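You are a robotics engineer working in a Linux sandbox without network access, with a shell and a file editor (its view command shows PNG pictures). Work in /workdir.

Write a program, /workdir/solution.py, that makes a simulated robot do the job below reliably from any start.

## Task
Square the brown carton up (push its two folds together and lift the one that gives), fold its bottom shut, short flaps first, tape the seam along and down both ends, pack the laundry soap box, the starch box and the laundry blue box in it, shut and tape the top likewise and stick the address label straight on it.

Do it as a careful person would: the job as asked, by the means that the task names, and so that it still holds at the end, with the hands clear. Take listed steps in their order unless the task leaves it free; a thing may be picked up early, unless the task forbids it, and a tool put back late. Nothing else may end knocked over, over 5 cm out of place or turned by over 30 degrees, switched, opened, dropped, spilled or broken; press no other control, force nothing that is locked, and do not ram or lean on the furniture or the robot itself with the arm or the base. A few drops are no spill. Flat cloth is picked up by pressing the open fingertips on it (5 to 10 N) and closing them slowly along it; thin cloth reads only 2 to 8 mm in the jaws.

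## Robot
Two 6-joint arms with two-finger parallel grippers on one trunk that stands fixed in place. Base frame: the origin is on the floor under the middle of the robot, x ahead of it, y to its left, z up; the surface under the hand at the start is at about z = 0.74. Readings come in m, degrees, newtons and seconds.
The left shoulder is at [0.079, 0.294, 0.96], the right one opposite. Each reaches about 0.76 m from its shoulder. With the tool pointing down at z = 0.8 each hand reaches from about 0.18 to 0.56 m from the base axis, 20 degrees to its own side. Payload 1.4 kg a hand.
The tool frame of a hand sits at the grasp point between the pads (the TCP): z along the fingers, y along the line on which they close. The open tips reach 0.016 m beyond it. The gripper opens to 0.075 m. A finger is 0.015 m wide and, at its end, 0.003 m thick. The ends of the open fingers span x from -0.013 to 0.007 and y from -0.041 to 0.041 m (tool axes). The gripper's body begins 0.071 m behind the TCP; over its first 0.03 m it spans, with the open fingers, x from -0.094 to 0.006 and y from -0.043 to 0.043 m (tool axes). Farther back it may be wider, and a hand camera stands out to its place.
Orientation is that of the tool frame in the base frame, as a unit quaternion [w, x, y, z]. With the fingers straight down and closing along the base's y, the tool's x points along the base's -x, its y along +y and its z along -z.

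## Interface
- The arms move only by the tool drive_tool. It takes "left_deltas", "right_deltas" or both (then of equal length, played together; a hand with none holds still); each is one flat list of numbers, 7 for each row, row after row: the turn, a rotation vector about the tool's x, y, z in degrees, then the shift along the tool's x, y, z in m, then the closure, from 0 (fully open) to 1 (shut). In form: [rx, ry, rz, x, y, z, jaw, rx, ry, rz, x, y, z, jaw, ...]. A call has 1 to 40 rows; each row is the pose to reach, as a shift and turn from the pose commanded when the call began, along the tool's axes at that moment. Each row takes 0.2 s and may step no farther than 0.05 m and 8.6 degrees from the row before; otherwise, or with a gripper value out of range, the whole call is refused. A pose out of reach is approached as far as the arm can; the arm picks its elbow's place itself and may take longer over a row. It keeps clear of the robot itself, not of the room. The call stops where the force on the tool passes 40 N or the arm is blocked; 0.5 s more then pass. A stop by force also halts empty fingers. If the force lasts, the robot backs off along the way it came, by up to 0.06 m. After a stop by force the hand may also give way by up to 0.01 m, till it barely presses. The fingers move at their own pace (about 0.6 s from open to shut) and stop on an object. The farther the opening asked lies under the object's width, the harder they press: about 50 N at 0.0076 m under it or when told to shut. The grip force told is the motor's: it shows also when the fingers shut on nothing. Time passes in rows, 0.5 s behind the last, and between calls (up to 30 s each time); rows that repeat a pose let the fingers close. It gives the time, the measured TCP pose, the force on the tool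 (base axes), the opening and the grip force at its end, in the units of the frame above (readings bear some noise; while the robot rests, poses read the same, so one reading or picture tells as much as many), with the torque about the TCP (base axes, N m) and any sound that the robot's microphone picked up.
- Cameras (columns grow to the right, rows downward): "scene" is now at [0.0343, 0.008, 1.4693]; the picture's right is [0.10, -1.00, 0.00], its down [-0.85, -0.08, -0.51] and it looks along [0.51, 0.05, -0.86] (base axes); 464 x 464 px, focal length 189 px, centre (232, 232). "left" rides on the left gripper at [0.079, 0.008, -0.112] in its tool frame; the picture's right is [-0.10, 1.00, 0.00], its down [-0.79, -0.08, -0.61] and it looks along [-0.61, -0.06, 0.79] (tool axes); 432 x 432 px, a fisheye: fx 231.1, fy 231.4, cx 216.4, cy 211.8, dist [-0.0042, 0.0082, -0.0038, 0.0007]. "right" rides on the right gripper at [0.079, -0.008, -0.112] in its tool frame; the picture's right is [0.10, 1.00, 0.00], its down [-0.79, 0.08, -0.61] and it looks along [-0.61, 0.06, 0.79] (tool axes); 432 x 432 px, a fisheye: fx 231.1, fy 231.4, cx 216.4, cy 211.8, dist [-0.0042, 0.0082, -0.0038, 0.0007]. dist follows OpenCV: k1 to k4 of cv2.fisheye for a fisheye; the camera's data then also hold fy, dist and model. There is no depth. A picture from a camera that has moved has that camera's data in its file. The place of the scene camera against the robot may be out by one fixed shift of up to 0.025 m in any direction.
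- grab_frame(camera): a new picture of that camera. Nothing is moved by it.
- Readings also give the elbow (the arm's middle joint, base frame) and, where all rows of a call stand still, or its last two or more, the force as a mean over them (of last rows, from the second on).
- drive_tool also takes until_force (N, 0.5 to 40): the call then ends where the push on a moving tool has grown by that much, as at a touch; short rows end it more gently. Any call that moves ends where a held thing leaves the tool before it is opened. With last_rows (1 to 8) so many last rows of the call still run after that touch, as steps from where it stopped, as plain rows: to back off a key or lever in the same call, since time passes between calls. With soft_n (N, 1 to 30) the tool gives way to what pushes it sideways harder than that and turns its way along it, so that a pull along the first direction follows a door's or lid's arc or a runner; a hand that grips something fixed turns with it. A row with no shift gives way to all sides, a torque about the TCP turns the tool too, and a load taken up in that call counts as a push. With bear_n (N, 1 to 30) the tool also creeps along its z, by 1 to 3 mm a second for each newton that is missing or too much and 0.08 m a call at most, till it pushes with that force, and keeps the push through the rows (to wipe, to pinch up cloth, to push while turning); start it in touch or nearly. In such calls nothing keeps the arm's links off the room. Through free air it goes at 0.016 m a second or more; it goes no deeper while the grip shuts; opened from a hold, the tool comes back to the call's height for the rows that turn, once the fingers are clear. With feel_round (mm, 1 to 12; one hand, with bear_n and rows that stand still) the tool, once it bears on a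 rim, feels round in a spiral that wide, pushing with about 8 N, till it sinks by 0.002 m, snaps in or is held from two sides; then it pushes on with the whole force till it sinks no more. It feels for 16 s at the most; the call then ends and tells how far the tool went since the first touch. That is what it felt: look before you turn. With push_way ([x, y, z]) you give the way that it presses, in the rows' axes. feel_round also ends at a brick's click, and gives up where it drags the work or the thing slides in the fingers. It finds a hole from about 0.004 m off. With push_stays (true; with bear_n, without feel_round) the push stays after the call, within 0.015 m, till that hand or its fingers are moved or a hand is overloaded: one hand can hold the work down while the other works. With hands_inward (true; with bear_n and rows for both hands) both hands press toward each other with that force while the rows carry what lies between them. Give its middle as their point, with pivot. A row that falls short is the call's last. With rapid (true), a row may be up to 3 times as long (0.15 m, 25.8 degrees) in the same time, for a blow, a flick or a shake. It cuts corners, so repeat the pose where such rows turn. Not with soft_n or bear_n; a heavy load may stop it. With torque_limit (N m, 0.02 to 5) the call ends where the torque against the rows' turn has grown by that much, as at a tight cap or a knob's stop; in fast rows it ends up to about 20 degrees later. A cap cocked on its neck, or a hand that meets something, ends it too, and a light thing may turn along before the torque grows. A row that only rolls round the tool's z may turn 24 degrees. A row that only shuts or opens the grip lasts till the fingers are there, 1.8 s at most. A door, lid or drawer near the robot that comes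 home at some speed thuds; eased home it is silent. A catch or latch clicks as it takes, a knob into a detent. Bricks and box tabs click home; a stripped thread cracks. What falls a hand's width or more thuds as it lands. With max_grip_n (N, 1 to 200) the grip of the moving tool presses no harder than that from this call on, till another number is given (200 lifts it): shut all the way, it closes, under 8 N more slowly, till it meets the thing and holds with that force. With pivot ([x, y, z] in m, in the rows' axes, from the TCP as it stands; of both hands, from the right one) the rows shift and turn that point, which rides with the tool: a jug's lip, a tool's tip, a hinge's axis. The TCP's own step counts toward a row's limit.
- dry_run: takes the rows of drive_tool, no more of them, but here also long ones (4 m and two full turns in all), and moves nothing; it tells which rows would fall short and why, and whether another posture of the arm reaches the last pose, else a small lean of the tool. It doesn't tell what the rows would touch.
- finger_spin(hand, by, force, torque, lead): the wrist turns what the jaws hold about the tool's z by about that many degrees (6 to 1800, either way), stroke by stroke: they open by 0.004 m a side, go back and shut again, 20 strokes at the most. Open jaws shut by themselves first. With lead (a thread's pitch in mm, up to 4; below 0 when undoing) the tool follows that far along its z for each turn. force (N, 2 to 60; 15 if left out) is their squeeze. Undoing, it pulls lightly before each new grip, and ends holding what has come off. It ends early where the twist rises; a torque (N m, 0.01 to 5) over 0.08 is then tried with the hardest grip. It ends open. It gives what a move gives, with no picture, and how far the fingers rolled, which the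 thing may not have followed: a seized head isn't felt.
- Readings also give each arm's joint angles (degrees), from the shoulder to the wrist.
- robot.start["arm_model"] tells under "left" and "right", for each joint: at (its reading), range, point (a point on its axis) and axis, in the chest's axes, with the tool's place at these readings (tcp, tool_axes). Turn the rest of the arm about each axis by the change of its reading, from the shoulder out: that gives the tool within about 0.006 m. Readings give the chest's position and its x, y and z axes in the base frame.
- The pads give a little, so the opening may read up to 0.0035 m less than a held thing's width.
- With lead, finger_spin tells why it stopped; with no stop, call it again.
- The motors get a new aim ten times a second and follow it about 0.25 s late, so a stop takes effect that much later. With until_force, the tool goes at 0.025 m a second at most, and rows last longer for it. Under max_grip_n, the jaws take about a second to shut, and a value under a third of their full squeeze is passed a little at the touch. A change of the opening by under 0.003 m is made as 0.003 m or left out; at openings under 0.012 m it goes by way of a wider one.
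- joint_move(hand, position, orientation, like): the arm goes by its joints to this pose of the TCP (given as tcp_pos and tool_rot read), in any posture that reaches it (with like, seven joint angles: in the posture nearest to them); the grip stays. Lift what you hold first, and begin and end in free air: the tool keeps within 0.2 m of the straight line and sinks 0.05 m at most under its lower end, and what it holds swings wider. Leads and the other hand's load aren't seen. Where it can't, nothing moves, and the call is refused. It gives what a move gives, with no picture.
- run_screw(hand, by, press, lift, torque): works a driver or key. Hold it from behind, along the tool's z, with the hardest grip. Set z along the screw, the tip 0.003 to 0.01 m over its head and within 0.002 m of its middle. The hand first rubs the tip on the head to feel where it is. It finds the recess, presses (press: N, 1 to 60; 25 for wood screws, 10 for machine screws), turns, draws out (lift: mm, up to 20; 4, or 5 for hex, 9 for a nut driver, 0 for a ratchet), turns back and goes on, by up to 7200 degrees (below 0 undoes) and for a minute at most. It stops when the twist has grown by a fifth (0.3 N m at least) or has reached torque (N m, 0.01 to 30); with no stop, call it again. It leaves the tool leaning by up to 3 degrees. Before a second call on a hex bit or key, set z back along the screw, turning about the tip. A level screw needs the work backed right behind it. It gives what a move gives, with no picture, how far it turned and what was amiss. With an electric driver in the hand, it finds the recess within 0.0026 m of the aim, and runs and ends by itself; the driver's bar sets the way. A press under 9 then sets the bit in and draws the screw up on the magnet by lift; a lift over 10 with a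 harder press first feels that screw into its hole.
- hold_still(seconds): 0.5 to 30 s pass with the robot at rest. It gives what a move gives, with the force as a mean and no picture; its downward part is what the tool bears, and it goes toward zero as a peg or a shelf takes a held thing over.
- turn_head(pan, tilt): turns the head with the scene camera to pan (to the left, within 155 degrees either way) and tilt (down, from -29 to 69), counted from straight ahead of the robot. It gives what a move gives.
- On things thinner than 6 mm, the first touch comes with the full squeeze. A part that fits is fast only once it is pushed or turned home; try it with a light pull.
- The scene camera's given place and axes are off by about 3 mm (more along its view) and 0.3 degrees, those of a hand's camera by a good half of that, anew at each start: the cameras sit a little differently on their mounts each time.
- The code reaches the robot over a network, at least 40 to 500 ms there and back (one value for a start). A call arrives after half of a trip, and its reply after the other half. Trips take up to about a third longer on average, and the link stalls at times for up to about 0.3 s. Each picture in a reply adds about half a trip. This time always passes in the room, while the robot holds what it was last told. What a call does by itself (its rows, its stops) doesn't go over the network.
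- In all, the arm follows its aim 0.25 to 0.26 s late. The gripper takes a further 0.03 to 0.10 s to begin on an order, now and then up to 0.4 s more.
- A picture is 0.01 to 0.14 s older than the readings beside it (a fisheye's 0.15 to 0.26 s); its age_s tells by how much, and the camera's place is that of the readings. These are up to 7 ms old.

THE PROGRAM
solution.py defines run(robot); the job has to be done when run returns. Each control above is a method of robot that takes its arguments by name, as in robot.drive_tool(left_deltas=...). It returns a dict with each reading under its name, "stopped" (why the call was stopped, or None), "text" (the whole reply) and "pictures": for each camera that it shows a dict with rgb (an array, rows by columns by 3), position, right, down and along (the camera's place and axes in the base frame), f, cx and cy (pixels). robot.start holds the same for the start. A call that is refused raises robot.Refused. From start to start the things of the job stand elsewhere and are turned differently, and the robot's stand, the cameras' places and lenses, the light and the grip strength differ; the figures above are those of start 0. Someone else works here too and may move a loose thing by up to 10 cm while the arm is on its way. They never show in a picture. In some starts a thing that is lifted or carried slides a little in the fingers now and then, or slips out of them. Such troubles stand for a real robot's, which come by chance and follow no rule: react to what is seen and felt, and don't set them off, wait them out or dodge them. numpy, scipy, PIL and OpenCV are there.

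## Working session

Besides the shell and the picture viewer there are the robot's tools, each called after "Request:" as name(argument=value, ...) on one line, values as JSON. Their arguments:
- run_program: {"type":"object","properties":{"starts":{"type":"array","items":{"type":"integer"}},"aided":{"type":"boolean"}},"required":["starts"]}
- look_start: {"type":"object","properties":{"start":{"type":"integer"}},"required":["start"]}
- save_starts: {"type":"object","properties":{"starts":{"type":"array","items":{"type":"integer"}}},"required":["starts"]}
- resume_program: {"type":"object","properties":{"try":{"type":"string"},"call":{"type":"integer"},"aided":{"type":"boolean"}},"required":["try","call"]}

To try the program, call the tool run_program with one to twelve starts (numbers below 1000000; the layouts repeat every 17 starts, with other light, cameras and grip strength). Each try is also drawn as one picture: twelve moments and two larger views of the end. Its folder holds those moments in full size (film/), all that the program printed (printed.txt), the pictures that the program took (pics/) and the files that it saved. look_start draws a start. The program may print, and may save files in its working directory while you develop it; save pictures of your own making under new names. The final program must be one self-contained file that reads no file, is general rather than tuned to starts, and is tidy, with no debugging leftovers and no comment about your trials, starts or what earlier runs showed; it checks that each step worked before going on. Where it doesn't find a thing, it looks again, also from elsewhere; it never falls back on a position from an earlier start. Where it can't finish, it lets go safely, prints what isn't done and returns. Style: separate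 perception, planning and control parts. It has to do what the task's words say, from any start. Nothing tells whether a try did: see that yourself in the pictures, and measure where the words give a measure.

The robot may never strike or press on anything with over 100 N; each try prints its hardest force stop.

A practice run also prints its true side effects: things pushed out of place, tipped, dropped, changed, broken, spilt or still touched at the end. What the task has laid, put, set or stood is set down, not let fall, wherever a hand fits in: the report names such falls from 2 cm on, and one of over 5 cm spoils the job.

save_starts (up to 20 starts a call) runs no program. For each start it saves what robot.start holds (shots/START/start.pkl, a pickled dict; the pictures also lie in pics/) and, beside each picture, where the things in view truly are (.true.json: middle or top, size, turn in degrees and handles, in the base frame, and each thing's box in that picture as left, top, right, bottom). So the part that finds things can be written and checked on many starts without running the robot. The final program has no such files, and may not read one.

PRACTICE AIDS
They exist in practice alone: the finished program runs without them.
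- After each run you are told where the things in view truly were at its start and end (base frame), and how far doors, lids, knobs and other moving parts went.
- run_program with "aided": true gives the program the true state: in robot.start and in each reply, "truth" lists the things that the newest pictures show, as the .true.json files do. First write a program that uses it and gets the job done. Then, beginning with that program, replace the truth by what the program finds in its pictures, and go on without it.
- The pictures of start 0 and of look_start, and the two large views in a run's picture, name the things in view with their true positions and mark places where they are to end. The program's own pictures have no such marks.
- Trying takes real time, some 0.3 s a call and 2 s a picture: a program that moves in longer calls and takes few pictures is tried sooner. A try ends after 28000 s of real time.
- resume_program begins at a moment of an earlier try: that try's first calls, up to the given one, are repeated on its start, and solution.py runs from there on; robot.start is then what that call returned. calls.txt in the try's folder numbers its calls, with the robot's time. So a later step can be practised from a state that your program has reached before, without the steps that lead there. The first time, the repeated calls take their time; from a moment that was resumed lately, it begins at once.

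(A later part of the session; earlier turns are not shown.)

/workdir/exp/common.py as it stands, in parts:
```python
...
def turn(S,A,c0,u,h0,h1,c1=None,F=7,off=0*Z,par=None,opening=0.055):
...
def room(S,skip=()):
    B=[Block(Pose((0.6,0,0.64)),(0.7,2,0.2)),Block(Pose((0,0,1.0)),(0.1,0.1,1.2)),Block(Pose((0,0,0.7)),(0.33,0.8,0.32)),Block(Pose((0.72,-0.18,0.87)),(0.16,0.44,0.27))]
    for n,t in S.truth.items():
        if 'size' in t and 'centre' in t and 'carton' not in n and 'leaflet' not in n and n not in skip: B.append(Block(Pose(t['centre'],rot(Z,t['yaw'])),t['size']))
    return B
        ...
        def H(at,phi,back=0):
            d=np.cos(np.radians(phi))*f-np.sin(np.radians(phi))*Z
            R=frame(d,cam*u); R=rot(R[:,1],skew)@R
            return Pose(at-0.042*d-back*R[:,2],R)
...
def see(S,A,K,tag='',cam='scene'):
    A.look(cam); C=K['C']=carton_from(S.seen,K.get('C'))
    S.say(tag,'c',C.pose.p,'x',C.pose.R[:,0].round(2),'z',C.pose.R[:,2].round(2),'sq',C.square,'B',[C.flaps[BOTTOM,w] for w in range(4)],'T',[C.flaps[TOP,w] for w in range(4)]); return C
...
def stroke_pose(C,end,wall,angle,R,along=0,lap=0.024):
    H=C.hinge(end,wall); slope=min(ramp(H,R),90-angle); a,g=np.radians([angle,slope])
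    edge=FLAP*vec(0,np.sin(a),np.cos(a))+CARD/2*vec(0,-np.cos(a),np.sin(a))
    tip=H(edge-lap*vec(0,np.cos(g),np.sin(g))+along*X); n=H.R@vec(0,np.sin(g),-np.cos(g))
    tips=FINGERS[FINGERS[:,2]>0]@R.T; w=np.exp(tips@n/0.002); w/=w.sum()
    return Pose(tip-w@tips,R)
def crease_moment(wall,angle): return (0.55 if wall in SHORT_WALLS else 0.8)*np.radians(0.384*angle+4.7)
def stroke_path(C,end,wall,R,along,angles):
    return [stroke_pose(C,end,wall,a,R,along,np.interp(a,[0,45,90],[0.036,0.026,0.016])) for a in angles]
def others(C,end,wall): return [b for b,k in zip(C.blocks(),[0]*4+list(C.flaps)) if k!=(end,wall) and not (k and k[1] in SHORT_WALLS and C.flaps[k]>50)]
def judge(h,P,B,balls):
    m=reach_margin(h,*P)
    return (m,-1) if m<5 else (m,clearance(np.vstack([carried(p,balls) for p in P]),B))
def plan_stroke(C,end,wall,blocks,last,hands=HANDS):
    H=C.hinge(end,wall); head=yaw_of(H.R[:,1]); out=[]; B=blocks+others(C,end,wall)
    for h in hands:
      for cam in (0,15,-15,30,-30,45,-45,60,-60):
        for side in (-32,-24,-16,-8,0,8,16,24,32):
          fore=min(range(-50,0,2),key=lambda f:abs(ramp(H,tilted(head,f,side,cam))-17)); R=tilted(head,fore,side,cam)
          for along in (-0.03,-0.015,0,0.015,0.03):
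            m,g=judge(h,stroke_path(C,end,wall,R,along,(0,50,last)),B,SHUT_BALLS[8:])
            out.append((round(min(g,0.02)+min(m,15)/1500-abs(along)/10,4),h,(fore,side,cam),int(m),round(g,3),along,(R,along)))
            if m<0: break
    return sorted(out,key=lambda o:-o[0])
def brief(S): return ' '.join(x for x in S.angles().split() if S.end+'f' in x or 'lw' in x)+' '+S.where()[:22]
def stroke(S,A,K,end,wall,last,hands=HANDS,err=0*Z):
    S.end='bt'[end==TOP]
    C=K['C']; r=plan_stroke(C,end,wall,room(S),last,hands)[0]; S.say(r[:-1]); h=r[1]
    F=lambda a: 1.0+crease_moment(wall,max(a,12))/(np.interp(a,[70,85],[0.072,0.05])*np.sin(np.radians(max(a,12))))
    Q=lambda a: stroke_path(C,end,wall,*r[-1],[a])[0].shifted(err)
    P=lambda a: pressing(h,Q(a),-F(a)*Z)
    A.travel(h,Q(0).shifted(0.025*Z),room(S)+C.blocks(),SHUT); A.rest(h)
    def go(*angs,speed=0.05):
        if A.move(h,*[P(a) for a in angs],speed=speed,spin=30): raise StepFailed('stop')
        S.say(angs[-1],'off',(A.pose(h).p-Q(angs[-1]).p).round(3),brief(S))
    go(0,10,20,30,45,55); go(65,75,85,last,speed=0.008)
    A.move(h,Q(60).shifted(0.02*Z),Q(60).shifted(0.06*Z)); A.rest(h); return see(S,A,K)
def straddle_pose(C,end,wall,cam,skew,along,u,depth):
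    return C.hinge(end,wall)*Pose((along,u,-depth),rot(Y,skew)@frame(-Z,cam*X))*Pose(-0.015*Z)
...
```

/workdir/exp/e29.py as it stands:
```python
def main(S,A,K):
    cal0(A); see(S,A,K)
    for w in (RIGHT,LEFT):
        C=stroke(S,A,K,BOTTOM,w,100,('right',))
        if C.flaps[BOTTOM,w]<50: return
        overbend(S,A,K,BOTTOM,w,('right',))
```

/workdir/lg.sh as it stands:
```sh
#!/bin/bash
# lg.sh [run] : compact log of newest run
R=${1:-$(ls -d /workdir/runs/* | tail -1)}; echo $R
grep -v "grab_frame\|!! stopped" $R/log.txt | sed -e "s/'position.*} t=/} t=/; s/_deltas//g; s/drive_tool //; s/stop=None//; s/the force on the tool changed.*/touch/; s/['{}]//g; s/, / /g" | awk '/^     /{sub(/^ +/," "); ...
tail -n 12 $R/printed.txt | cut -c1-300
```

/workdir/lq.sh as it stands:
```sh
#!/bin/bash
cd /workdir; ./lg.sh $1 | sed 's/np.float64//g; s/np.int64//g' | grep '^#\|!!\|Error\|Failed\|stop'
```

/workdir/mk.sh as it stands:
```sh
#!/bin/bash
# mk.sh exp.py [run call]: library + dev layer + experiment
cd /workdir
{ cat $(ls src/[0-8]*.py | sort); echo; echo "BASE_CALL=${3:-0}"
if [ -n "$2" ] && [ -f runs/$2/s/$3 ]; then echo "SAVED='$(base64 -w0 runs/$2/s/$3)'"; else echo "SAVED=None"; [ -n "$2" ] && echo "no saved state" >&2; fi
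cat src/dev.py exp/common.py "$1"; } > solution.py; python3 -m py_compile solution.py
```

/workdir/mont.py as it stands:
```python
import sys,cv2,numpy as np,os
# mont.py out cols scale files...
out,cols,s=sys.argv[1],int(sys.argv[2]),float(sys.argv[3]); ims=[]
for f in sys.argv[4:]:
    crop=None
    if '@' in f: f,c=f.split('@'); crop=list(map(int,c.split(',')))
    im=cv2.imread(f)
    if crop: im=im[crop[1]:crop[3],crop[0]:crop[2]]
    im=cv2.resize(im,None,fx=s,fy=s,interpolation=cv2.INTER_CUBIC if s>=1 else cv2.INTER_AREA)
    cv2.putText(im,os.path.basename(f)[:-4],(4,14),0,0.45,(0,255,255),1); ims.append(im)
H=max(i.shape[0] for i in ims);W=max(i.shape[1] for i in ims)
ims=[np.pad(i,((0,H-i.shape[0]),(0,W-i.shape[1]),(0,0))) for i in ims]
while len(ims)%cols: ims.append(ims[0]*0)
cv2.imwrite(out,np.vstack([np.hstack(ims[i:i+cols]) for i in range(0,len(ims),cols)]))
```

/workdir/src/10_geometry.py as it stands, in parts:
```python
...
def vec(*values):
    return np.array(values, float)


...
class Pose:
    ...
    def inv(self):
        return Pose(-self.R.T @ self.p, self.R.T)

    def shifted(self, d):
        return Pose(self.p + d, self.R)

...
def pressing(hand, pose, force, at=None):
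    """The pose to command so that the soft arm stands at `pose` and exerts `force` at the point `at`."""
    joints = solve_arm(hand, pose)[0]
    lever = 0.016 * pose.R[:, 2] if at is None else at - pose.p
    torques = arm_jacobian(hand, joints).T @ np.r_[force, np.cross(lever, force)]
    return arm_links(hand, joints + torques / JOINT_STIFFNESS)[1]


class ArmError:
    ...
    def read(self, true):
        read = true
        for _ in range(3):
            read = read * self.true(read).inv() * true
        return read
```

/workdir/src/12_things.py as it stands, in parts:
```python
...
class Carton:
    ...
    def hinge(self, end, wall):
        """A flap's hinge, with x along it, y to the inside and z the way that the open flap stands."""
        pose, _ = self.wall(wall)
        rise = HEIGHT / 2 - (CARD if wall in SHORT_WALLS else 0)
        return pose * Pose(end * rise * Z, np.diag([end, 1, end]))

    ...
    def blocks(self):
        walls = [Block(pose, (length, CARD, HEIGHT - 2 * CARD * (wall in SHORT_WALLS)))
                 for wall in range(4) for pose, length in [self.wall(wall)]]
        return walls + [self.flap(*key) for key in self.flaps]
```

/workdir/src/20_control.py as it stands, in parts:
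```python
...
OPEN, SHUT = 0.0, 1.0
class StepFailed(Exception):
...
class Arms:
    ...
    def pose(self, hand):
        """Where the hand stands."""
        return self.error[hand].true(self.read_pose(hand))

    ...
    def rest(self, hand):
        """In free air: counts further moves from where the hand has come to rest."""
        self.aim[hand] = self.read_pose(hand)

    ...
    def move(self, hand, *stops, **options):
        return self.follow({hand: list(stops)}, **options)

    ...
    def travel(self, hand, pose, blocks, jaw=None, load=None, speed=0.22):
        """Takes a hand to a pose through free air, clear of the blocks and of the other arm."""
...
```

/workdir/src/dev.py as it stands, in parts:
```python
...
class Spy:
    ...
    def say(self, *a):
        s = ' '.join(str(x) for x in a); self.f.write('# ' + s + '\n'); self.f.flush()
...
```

Request:
resume_program(try="034_start0", call=71, aided=true)

```text
start 0: the program ran to its end; ended at 113 s after 6 calls; force stops 0; side effects: none; picture: runs/037_start0/film.png
truly, at the start (base frame, m): brown carton middle [0.445, -0.088, 0.742], turned -88.0 degrees; laundry soap box middle [0.358, 0.17, 0.755], turned -145.0 degrees; brown carton inside top [0.403, -0.09, 0.813], turned -88.0 degrees; starch box middle [0.535, 0.088, 0.758], turned -168.0 degrees; laundry blue box middle [0.346, 0.267, 0.757], turned 44.0 degrees; address label middle [0.499, 0.217, 0.815], turned -71.0 degrees; brown carton left bottom flap middle [0.364, -0.061, 0.748], turned to 0.0 degrees (shut 90.0, open 0.0); label feeder middle [0.523, 0.225, 0.777], turned -71.0 degrees; brown carton front bottom flap middle [0.361, -0.092, 0.742], turned to 0.0 degrees (shut 90.0, open 0.0);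 brown carton left wall middle [0.444, -0.058, 0.748], turned to 2.0 degrees (shut 90.0, open 0.0); brown carton back bottom flap middle [0.366, -0.231, 0.751], turned to 0.0 degrees (shut 90.0, open 0.0); brown carton back wall middle [0.45, -0.228, 0.751], turned to 178.0 degrees (shut 90.0, open 0.0); brown carton left top flap middle [0.524, -0.055, 0.748], turned to 0.0 degrees (shut 90.0, open 0.0); brown carton front top flap middle [0.529, -0.085, 0.742], turned to 0.0 degrees (shut 90.0, open 0.0); brown carton back top flap middle [0.534, -0.225, 0.751], turned to 0.0 degrees (shut 90.0, open 0.0)
truly, at the end (base frame, m): brown carton middle [0.544, -0.201, 0.859], turned 126.0 degrees; laundry soap box middle [0.358, 0.17, 0.755], turned -145.0 degrees; brown carton inside top [0.486, -0.243, 0.901], turned 126.0 degrees; starch box middle [0.535, 0.088, 0.758], turned -168.0 degrees; laundry blue box middle [0.346, 0.267, 0.757], turned 44.0 degrees; address label middle [0.499, 0.217, 0.815], turned -71.0 degrees; brown carton right bottom flap middle [0.433, -0.175, 0.93], turned to 40.8 degrees (shut 90.0, open 0.0); brown carton front bottom flap middle [0.544, -0.201, 0.943], turned to 0.1 degrees (shut 90.0, open 0.0); brown carton back bottom flap middle [0.414, -0.277, 0.942], turned to -11.3 degrees (shut 90.0, open 0.0); brown carton right wall middle [0.422, -0.155, 0.859], turned to 83.9 degrees (shut 90.0, open 0.0); brown carton back wall middle [0.42, -0.273, 0.859], turned to 96.1 degrees (shut 90.0, open 0.0); brown carton left bottom flap middle [0.541, -0.319, 0.939], turned to 0.0 degrees (shut 90.0, open 0.0); brown carton right top flap middle [0.422, -0.155, 0.779], turned to 0.2 degrees (shut 90.0, open 0.0); brown carton left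 wall middle [0.541, -0.319, 0.859], turned to 83.9 degrees (shut 90.0, open 0.0); brown carton back top flap middle [0.419, -0.274, 0.775], turned to -0.7 degrees (shut 90.0, open 0.0); brown carton front top flap middle [0.543, -0.201, 0.775], turned to 1.1 degrees (shut 90.0, open 0.0)
truly, parts that move: brown carton left bottom flap turns from 90 (shut) to 0 (open) degrees: 0 at the start, 0 to 0 on the way, 0 at the end; brown carton front bottom flap turns from 90 (shut) to 0 (open) degrees: 0 at the start, 0 to 0.1 on the way, 0.1 at the end; brown carton left wall turns from 90 (shut) to 0 (open) degrees: 2 at the start, 2 to 85.5 on the way, 83.9 at the end; brown carton back bottom flap turns from 90 (shut) to 0 (open) degrees: 0 at the start, -11.6 to 0 on the way, -11.3 at the end; brown carton back wall turns from 90 (shut) to 0 (open) degrees: 178 at the start, 94.5 to 178 on the way, 96.1 at the end; brown carton left top flap turns from 90 (shut) to 0 (open) degrees: 0 at the start, 0 to 0 on the way, 0 at the end; brown carton front top flap turns from 90 (shut) to 0 (open) degrees: 0 at the start, 0 to 1.6 on the way, 1.1 at the end; brown carton back top flap turns from 90 (shut) to 0 (open) degrees: 0 at the start, -1.1 to 0 on the way, -0.7 at the end
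```

```bash
cd /workdir && ./lq.sh
```

```text
#  c [ 0.4557 -0.202   0.859 ] x [ 0.58 -0.81  0.  ] z [ 0.  0. -1.] sq 85.2 B [0.0 -7.5 -0.0 0.1] T [0.0 0.0 0.2 0.0]
# (0.0203 right (-26 16 0) 23 0.012 -0.015)
# 55 off [-0.004  0.001 -0.003] bbf=-8 fbf=0 lbf=0 lw=86 rbf=52 [0.522 -0.168 0.859]
# 100 off [-0.008  0.012  0.011] bbf=-12 fbf=0 lbf=0 lw=85 rbf=75 [0.533 -0.186 0.859]
#  c [ 0.4817 -0.237   0.859 ] x [ 0.59 -0.81  0.  ] z [ 0. -0. -1.] sq 83.9 B [0.0 -11.3 40.8 0.1] T [0.0 -0.7 0.2 1.1]
```

```bash
cd /workdir && python3 - <<'E'
s=open('exp/common.py').read()
a=s.index("def stroke_path"); b=s.index("def others")
s=s[:a]+'''def stroke_path(C,end,wall,R,along,angles):
    out=[]; turn=stroke_pose(C,end,wall,52,R,along,0.019); H=C.hinge(end,wall)
    tip=H.inv()(turn(vec(-0.006,0,0.015)))
    for a in angles:
        out.append(stroke_pose(C,end,wall,a,R,along,0.019) if a<=52 else turn.shifted(Z*np.interp(a,[52,70,130],[0,0.016-tip[2],0.002-tip[1]*np.tan(np.radians(40))-tip[2]])))
    return out
'''+s[b:]
s=s.replace("cam))-17))","cam))-19))")
a=s.index("    F=lambda a: 1.0+crease"); b=s.index("def straddle_pose")
s=s[:a]+'''    F=lambda a: 1.0+crease_moment(wall,max(a,12))/(np.interp(a,[55,70],[0.072,0.04])*np.sin(np.radians(max(a,12))))
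    Q=lambda a: stroke_path(C,end,wall,*r[-1],[a])[0].shifted(err)
    P=lambda a: pressing(h,Q(a),-F(a)*Z)
    A.travel(h,Q(0).shifted(0.025*Z),room(S)+C.blocks(),SHUT); A.rest(h); fix=0*Z
    for angs,speed in (((0,10,20,30,41,52),0.04),((70,),0.015),((85,),0.015),((last,),0.015)):
        if A.move(h,*[P(a).shifted(fix) for a in angs],speed=speed): raise StepFailed('stop')
        off=A.pose(h).p-Q(angs[-1]).p; fix=fix-0.7*off*(angs[-1]>60)
        S.say(angs[-1],'off',off.round(3),brief(S))
    A.move(h,Q(52).shifted(0.02*Z),Q(52).shifted(0.06*Z)); A.rest(h); return see(S,A,K)
'''+s[b:]
open('exp/common.py','w').write(s)
E
./mk.sh exp/e29.py 034_start0 71
```

```text
(no output)
```

Request:
resume_program(try="034_start0", call=71, aided=true)

```text
start 0: the program ran to its end; ended at 111 s after 8 calls; force stops 0; side effects: none; picture: runs/038_start0/film.png
truly, at the start (base frame, m): brown carton middle [0.445, -0.088, 0.742], turned -88.0 degrees; laundry soap box middle [0.358, 0.17, 0.755], turned -145.0 degrees; brown carton inside top [0.403, -0.09, 0.813], turned -88.0 degrees; starch box middle [0.535, 0.088, 0.758], turned -168.0 degrees; laundry blue box middle [0.346, 0.267, 0.757], turned 44.0 degrees; address label middle [0.499, 0.217, 0.815], turned -71.0 degrees; brown carton left bottom flap middle [0.364, -0.061, 0.748], turned to 0.0 degrees (shut 90.0, open 0.0); label feeder middle [0.523, 0.225, 0.777], turned -71.0 degrees; brown carton front bottom flap middle [0.361, -0.092, 0.742], turned to 0.0 degrees (shut 90.0, open 0.0); brown carton left wall middle [0.444, -0.058, 0.748], turned to 2.0 degrees (shut 90.0, open 0.0); brown carton back bottom flap middle [0.366, -0.231, 0.751], turned to 0.0 degrees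 (shut 90.0, open 0.0); brown carton back wall middle [0.45, -0.228, 0.751], turned to 178.0 degrees (shut 90.0, open 0.0); brown carton left top flap middle [0.524, -0.055, 0.748], turned to 0.0 degrees (shut 90.0, open 0.0); brown carton front top flap middle [0.529, -0.085, 0.742], turned to 0.0 degrees (shut 90.0, open 0.0); brown carton back top flap middle [0.534, -0.225, 0.751], turned to 0.0 degrees (shut 90.0, open 0.0)
truly, at the end (base frame, m): brown carton middle [0.541, -0.197, 0.859], turned 127.0 degrees; laundry soap box middle [0.358, 0.17, 0.755], turned -145.0 degrees; brown carton inside top [0.484, -0.24, 0.901], turned 127.0 degrees; starch box middle [0.535, 0.088, 0.758], turned -168.0 degrees; laundry blue box middle [0.346, 0.267, 0.757], turned 44.0 degrees; address label middle [0.499, 0.217, 0.815], turned -71.0 degrees; brown carton right bottom flap middle [0.429, -0.17, 0.931], turned to 39.0 degrees (shut 90.0, open 0.0); brown carton front bottom flap middle [0.541, -0.197, 0.943], turned to 0.1 degrees (shut 90.0, open 0.0); brown carton back bottom flap middle [0.411, -0.272, 0.942], turned to -11.3 degrees (shut 90.0, open 0.0); brown carton right wall middle [0.418, -0.151, 0.859], turned to 82.8 degrees (shut 90.0, open 0.0); brown carton back wall middle [0.416, -0.268, 0.859], turned to 97.2 degrees (shut 90.0, open 0.0); brown carton left bottom flap middle [0.539, -0.314, 0.939], turned to 0.0 degrees (shut 90.0, open 0.0); brown carton right top flap middle [0.418, -0.151, 0.779], turned to 0.2 degrees (shut 90.0, open 0.0); brown carton left wall middle [0.539, -0.314, 0.859], turned to 82.8 degrees (shut 90.0, open 0.0); brown carton front top flap middle [0.541, -0.197, 0.775], turned to 0.9 degrees (shut 90.0, open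 0.0); brown carton back top flap middle [0.416, -0.268, 0.775], turned to -0.6 degrees (shut 90.0, open 0.0)
truly, parts that move: brown carton left bottom flap turns from 90 (shut) to 0 (open) degrees: 0 at the start, 0 to 0 on the way, 0 at the end; brown carton front bottom flap turns from 90 (shut) to 0 (open) degrees: 0 at the start, 0 to 0.1 on the way, 0.1 at the end; brown carton left wall turns from 90 (shut) to 0 (open) degrees: 2 at the start, 2 to 85.2 on the way, 82.8 at the end; brown carton back bottom flap turns from 90 (shut) to 0 (open) degrees: 0 at the start, -12 to 0 on the way, -11.3 at the end; brown carton back wall turns from 90 (shut) to 0 (open) degrees: 178 at the start, 94.8 to 178 on the way, 97.2 at the end; brown carton left top flap turns from 90 (shut) to 0 (open) degrees: 0 at the start, 0 to 0 on the way, 0 at the end; brown carton front top flap turns from 90 (shut) to 0 (open) degrees: 0 at the start, 0 to 3.8 on the way, 0.9 at the end; brown carton back top flap turns from 90 (shut) to 0 (open) degrees: 0 at the start, -1.1 to 0 on the way, -0.6 at the end
```

```bash
cd /workdir && ./lq.sh
```

```text
#  c [ 0.4557 -0.202   0.859 ] x [ 0.58 -0.81  0.  ] z [ 0.  0. -1.] sq 85.2 B [0.0 -7.5 -0.0 0.1] T [0.0 0.0 0.2 0.0]
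# (0.027 right (-24 16 0) 23 0.023 -0.03)
# 52 off [-0.001  0.001 -0.003] bbf=-8 fbf=0 lbf=0 lw=85 rbf=54 [0.519 -0.16 0.861] 
# 70 off [-0.005  0.002 -0.007] bbf=-11 fbf=0 lbf=0 lw=83 rbf=68 [0.528 -0.175 0.859]
# 85 off [-0.004  0.004  0.002] bbf=-11 fbf=0 lbf=0 lw=84 rbf=69 [0.528 -0.175 0.859]
# 100 off [-0.003  0.007  0.01 ] bbf=-12 fbf=0 lbf=0 lw=84 rbf=73 [0.528 -0.175 0.859]
#  c [ 0.4786 -0.2325  0.859 ] x [ 0.6 -0.8  0. ] z [ 0. -0. -1.] sq 82.8 B [0.0 -11.3 39.0 0.1] T [0.0 -0.6 0.2 0.9]
```

```bash
cd /workdir; ls; ls src exp; wc -l src/* exp/common.py; cat mk.sh lg.sh lq.sh sc.sh
```

```text
__pycache__
armerr.pkl
chk.py
exp
kin_fit.py
lay.py
lg.sh
lib.py
lq.sh
mk.sh
mont.py
pics
runs
sc.sh
shots
solution.py
src
start0
t1.py
t10.py
t11.py
t12.py
t13.py
t14.py
t2.py
t3.py
t4.py
t5.py
t6.py
t7.py
t8.py
t9.py
t_kin.py
up.py
v
z.py
exp:
common.py
e1.py
e10.py
e11.py
e12.py
e13.py
e14.py
e15.py
e16.py
e17.py
e18.py
e19.py
e2.py
e20.py
e21.py
e22.py
e23.py
e24.py
e25.py
e26.py
e27.py
e28.py
e29.py
e3.py
e4.py
e5.py
e6.py
e7.py
e8.py
e9.py

src:
10_geometry.py
12_things.py
15_view.py
20_control.py
30_planning.py
dev.py
  205 src/10_geometry.py
   61 src/12_things.py
   44 src/15_view.py
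  127 src/20_control.py
   77 src/30_planning.py
   63 src/dev.py
  301 exp/common.py
  878 total
#!/bin/bash
# mk.sh exp.py [run call]: library + dev layer + experiment
cd /workdir
{ cat $(ls src/[0-8]*.py | sort); echo; echo "BASE_CALL=${3:-0}"
if [ -n "$2" ] && [ -f runs/$2/s/$3 ]; then echo "SAVED='$(base64 -w0 runs/$2/s/$3)'"; else echo "SAVED=None"; [ -n "$2" ] && echo "no saved state" >&2; fi
cat src/dev.py exp/common.py "$1"; } > solution.py; python3 -m py_compile solution.py
#!/bin/bash
# lg.sh [run] : compact log of newest run
R=${1:-$(ls -d /workdir/runs/* | tail -1)}; echo $R
grep -v "grab_frame\|!! stopped" $R/log.txt | sed -e "s/'position.*} t=/} t=/; s/_deltas//g; s/drive_tool //; s/stop=None//; s/the force on the tool changed.*/touch/; s/['{}]//g; s/, / /g" | awk '/^     /{sub(/^ +/," "); printf "%s",$0; next}{printf "\n%s",$0}END{print ""}' | cut -c1-${W:-260}
tail -n 12 $R/printed.txt | cut -c1-300
#!/bin/bash
cd /workdir; ./lg.sh $1 | sed 's/np.float64//g; s/np.int64//g' | grep '^#\|!!\|Error\|Failed\|stop'
#!/bin/bash
# sc.sh [cols] : montage of the newest run's scene pictures
cd /workdir; R=$(ls -d runs/* | tail -1); python3 mont.py v/a.png ${1:-4} ${2:-1.5} $(for f in $R/k/*scene.png; do echo $f@${C:-140,80,400,330}; done)
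```

```bash
cd /workdir; cat src/10_geometry.py src/12_things.py src/15_view.py
```

```text
import cv2
import numpy as np
from scipy.optimize import least_squares
from scipy.spatial.distance import cdist
from scipy.spatial.transform import Rotation


# ============================================================================
# Geometry
# ============================================================================

X, Y, Z = np.eye(3)


def vec(*values):
    return np.array(values, float)


def unit(v):
    v = np.asarray(v, float)
    return v / np.linalg.norm(v)


def rot(axis, degrees):
    return Rotation.from_rotvec(unit(axis) * np.radians(degrees)).as_matrix()


def rotvec(R):
    """Rotation vector of R, in degrees."""
    return np.degrees(Rotation.from_matrix(R).as_rotvec())


def from_rotvec(degrees):
    return Rotation.from_rotvec(np.radians(degrees)).as_matrix()


def frame(z, x):
    """Axes with z as given and x as near to the given one as can be."""
    z = unit(z)
    x = unit(np.asarray(x, float) - z * np.dot(x, z))
    return np.column_stack([x, np.cross(z, x), z])


def heading(degrees):
    return vec(np.cos(np.radians(degrees)), np.sin(np.radians(degrees)), 0.0)


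def yaw_of(v):
    return float(np.degrees(np.arctan2(v[1], v[0])))


def wrap(degrees, period=360.0):
    return (degrees + period / 2) % period - period / 2


class Pose:
    """A place p and axes R; `a * b` chains poses and `a(points)` carries points."""

    def __init__(self, p=(0, 0, 0), R=None):
        self.p = np.array(p, float)
        self.R = np.eye(3) if R is None else np.array(R, float)

    def __mul__(self, other):
        return Pose(self.p + self.R @ other.p, self.R @ other.R)

    def __call__(self, points):
        return np.asarray(points, float) @ self.R.T + self.p

    def inv(self):
        return Pose(-self.R.T @ self.p, self.R.T)

    def shifted(self, d):
        return Pose(self.p + d, self.R)

    def turned(self, R, about=None):
        about = self.p if about is None else about
        return Pose(about + R @ (self.p - about), R @ self.R)

    def toward(self, other, t):
        turn = from_rotvec(t * rotvec(self.R.T @ other.R))
        return Pose(self.p + t * (other.p - self.p), self.R @ turn)

    def gap(self, other):
        """Distance in metres and in degrees."""
        return np.linalg.norm(self.p - other.p), np.linalg.norm(rotvec(self.R.T @ other.R))

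    def quaternion(self):
        return [float(v) for v in np.roll(Rotation.from_matrix(self.R).as_quat(), 1)]

    @staticmethod
    def from_quaternion(p, q):
        return Pose(p, Rotation.from_quat(np.roll(q, -1)).as_matrix())


DOWN = frame(-Z, -X)


# ============================================================================
# Arm model
# ============================================================================

HANDS = ("left", "right")
SIDE = {"left": 1.0, "right": -1.0}
UPPER_ARM, FOREARM, FOREARM_CRANK, WRIST_LINK = 0.264, 0.2523, 13.76, 0.074
TCP_FROM_WRIST = vec(0.044, 0.0, 0.1663)
JOINT_LOW = vec(-148, -88, 2, -88, 2, -118)
JOINT_HIGH = vec(173, 118, 175, 88, 178, 118)


def arm_base(hand):
    return vec(0.06, 0.3 * SIDE[hand], 0.96)


def solve_arm(hand, pose):
    """Joint angles for a tool pose and their least distance from a limit (below 0: out of reach)."""
    wrist = pose.p - pose.R @ TCP_FROM_WRIST - arm_base(hand)
    azimuth = yaw_of(wrist)
    out = heading(azimuth)
    across = np.cross(Z, out)
    z = pose.R[:, 2]
    swing = np.degrees(np.arcsin(np.clip(z @ across, -1, 1)))
    pitch = np.arctan2(z @ out, z[2]) % (2 * np.pi)
    if pitch > 1.75 * np.pi:
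        pitch -= 2 * np.pi
    r = wrist @ out - 0.02 - WRIST_LINK * np.sin(pitch)
    h = wrist[2] - WRIST_LINK * np.cos(pitch)
    span = np.hypot(r, h)
    cosine = (span ** 2 - UPPER_ARM ** 2 - FOREARM ** 2) / (2 * UPPER_ARM * FOREARM)
    bend = np.arccos(np.clip(cosine, -1, 1))
    shoulder = np.degrees(np.arctan2(r, h) - np.arctan2(FOREARM * np.sin(bend), UPPER_ARM + FOREARM * np.cos(bend)))
    elbow = np.degrees(bend) + FOREARM_CRANK
    x_rest = np.cos(pitch) * out - np.sin(pitch) * Z
    roll = np.degrees(np.arctan2(np.cross(x_rest, pose.R[:, 0]) @ z, x_rest @ pose.R[:, 0]))
    side = SIDE[hand]
    joints = vec(-side * azimuth, shoulder, elbow, np.degrees(pitch) - shoulder - elbow, 90 + side * swing, -side * roll)
    stretch = 1000 * (UPPER_ARM + FOREARM - 0.004 - span)
    return joints, float(min(np.min(joints - JOINT_LOW), np.min(JOINT_HIGH - joints), stretch))


def arm_links(hand, joints):
    """Shoulder, elbow, wrist pitch joint and wrist centre, and the tool's pose."""
    side = SIDE[hand]
    out = heading(-side * joints[0])
    across = np.cross(Z, out)

    def lean(degrees):
        return np.sin(np.radians(degrees)) * out + np.cos(np.radians(degrees)) * Z

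    shoulder = arm_base(hand) + 0.02 * out
    elbow = shoulder + UPPER_ARM * lean(joints[1])
    knuckle = elbow + FOREARM * lean(joints[1] + joints[2] - FOREARM_CRANK)
    pitch = joints[1] + joints[2] + joints[3]
    wrist = knuckle + WRIST_LINK * lean(pitch)
    swing = np.radians(side * (joints[4] - 90))
    z = np.cos(swing) * lean(pitch) + np.sin(swing) * across
    R = rot(z, -side * joints[5]) @ frame(z, lean(pitch + 90))
    return np.array([shoulder, elbow, knuckle, wrist]), Pose(wrist + R @ TCP_FROM_WRIST, R)


def reach_margin(hand, *poses):
    return min(solve_arm(hand, pose)[1] for pose in poses)


def arm_jacobian(hand, joints):
    """Tool velocity and spin (6 x 6, base axes) for each joint's turning, per radian."""
    side = SIDE[hand]
    (shoulder, elbow, knuckle, wrist), tool = arm_links(hand, joints)
    across = np.cross(Z, heading(-side * joints[0]))
    axes = np.array([-side * Z, across, across, across, side * np.cross(unit(wrist - knuckle), across), -side * tool.R[:, 2]])
    points = np.array([arm_base(hand), shoulder, elbow, knuckle, wrist, wrist])
    return np.vstack([np.cross(axes, tool.p - points).T, axes.T])


JOINT_STIFFNESS = vec(4.2, 4.2, 4.2, 0.24, 0.24, 0.2)   # N m per degree


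def pressing(hand, pose, force, at=None):
    """The pose to command so that the soft arm stands at `pose` and exerts `force` at the point `at`."""
    joints = solve_arm(hand, pose)[0]
    lever = 0.016 * pose.R[:, 2] if at is None else at - pose.p
    torques = arm_jacobian(hand, joints).T @ np.r_[force, np.cross(lever, force)]
    return arm_links(hand, joints + torques / JOINT_STIFFNESS)[1]


class ArmError:
    """How a hand truly stands against its reading: shifts of the arm's base, its joints and the tool."""

    SPREAD = vec(*[0.012, 0.005, 0.005], *[0.8] * 3, *[0.7, 0.8, 0.8, 2.2, 1.5, 1.8], *[0.002] * 3, *[0.5] * 3)

    def __init__(self, hand, values=None):
        self.hand = hand
        self.values = np.zeros(len(self.SPREAD)) if values is None else values

    def true(self, read):
        base_shift, base_turn, joint_shift, tool_shift, tool_turn = np.split(self.values, [3, 6, 12, 15])
        joints = solve_arm(self.hand, read)[0]
        bent = arm_links(self.hand, joints + joint_shift)[1] * arm_links(self.hand, joints)[1].inv() * read
        tool = bent * Pose(tool_shift, from_rotvec(tool_turn))
        return tool.turned(from_rotvec(base_turn), arm_base(self.hand)).shifted(base_shift)

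    def read(self, true):
        read = true
        for _ in range(3):
            read = read * self.true(read).inv() * true
        return read


# ============================================================================
# Shapes of the things
# ============================================================================

TABLE_Z = 0.74


class Block:
    """An oblong with its middle and axes at `pose`."""

    def __init__(self, pose, size):
        self.pose = pose
        self.half = np.asarray(size, float) / 2

    def distance(self, points):
        q = np.abs((points - self.pose.p) @ self.pose.R) - self.half
        return np.linalg.norm(np.maximum(q, 0), axis=-1) + np.minimum(q.max(axis=-1), 0)


LENGTH, WIDTH, HEIGHT = 0.200, 0.140, 0.096   # between the creases
CARD, FLAP = 0.004, 0.072
BOTTOM, TOP = -1, 1
LEFT, BACK, RIGHT, FRONT = range(4)
SHORT_WALLS, LONG_WALLS = (LEFT, RIGHT), (BACK, FRONT)


class Carton:
    """The carton's frame has x to its left wall, y to its back wall and z to its top.

    `square` is the angle by which it is opened (90: square); a flap's angle is 90 when it is shut.
    """

    def __init__(self, pose, square=90.0):
        self.pose = pose
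        self.square = square
        self.flaps = {(end, wall): 0.0 for end in (BOTTOM, TOP) for wall in range(4)}

    def wall(self, wall):
        """A wall's middle, with x along it, y to the inside and z to the carton's top; and its length."""
        long_side, short_side = LENGTH * X, WIDTH * heading(180 - self.square)
        along = (short_side, -long_side, -short_side, long_side)[wall]
        middle = (long_side, short_side, -long_side, -short_side)[wall] / 2
        R = frame(Z, along)
        return self.pose * Pose(middle - CARD / 2 * R[:, 1], R), np.linalg.norm(along)

    def hinge(self, end, wall):
        """A flap's hinge, with x along it, y to the inside and z the way that the open flap stands."""
        pose, _ = self.wall(wall)
        rise = HEIGHT / 2 - (CARD if wall in SHORT_WALLS else 0)
        return pose * Pose(end * rise * Z, np.diag([end, 1, end]))

    def flap(self, end, wall):
        pose = self.hinge(end, wall) * Pose(R=rot(X, -self.flaps[end, wall])) * Pose(FLAP / 2 * Z)
        return Block(pose, (self.wall(wall)[1] - 0.006, CARD, FLAP))

    def blocks(self):
        walls = [Block(pose, (length, CARD, HEIGHT - 2 * CARD * (wall in SHORT_WALLS)))
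                 for wall in range(4) for pose, length in [self.wall(wall)]]
        return walls + [self.flap(*key) for key in self.flaps]


# ============================================================================
# Cameras
# ============================================================================

class View:
    """A picture with its camera: projects points and casts rays in the base frame."""

    def __init__(self, picture):
        self.rgb = np.asarray(picture["rgb"], np.uint8)
        axes = np.column_stack([picture["right"], picture["down"], picture["along"]])
        self.pose = Pose(picture["position"], Rotation.from_matrix(axes).as_matrix())
        self.focal = vec(picture["f"], picture.get("fy", picture["f"]))
        self.centre = vec(picture["cx"], picture["cy"]) - 0.5
        self.dist = np.asarray(picture["dist"], float) if picture.get("model") == "fisheye" else None

    def _bent(self, angle):
        return angle * (1 + sum(k * angle ** (2 * i + 2) for i, k in enumerate(self.dist)))

    def project(self, points):
        q = (np.asarray(points, float) - self.pose.p) @ self.pose.R
        if self.dist is None:
            return q[..., :2] / np.maximum(q[..., 2:], 1e-3) * self.focal + self.centre
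        radius = np.maximum(np.linalg.norm(q[..., :2], axis=-1, keepdims=True), 1e-9)
        return q[..., :2] / radius * self._bent(np.arctan2(radius, q[..., 2:])) * self.focal + self.centre

    def rays(self, pixels):
        q = (np.asarray(pixels, float) - self.centre) / self.focal
        radius = np.maximum(np.linalg.norm(q, axis=-1, keepdims=True), 1e-9)
        if self.dist is None:
            angle = np.arctan(radius)
        else:
            angle = radius
            for _ in range(4):
                angle = angle + radius - self._bent(angle)
        return np.concatenate([q / radius * np.sin(angle), np.cos(angle)], axis=-1) @ self.pose.R.T

    def on_plane(self, pixels, point, normal=Z):
        rays = self.rays(pixels)
        return self.pose.p + rays * (np.dot(point - self.pose.p, normal) / (rays @ normal))[..., None]

    def on_level(self, pixels, z):
        return self.on_plane(pixels, z * Z)
```

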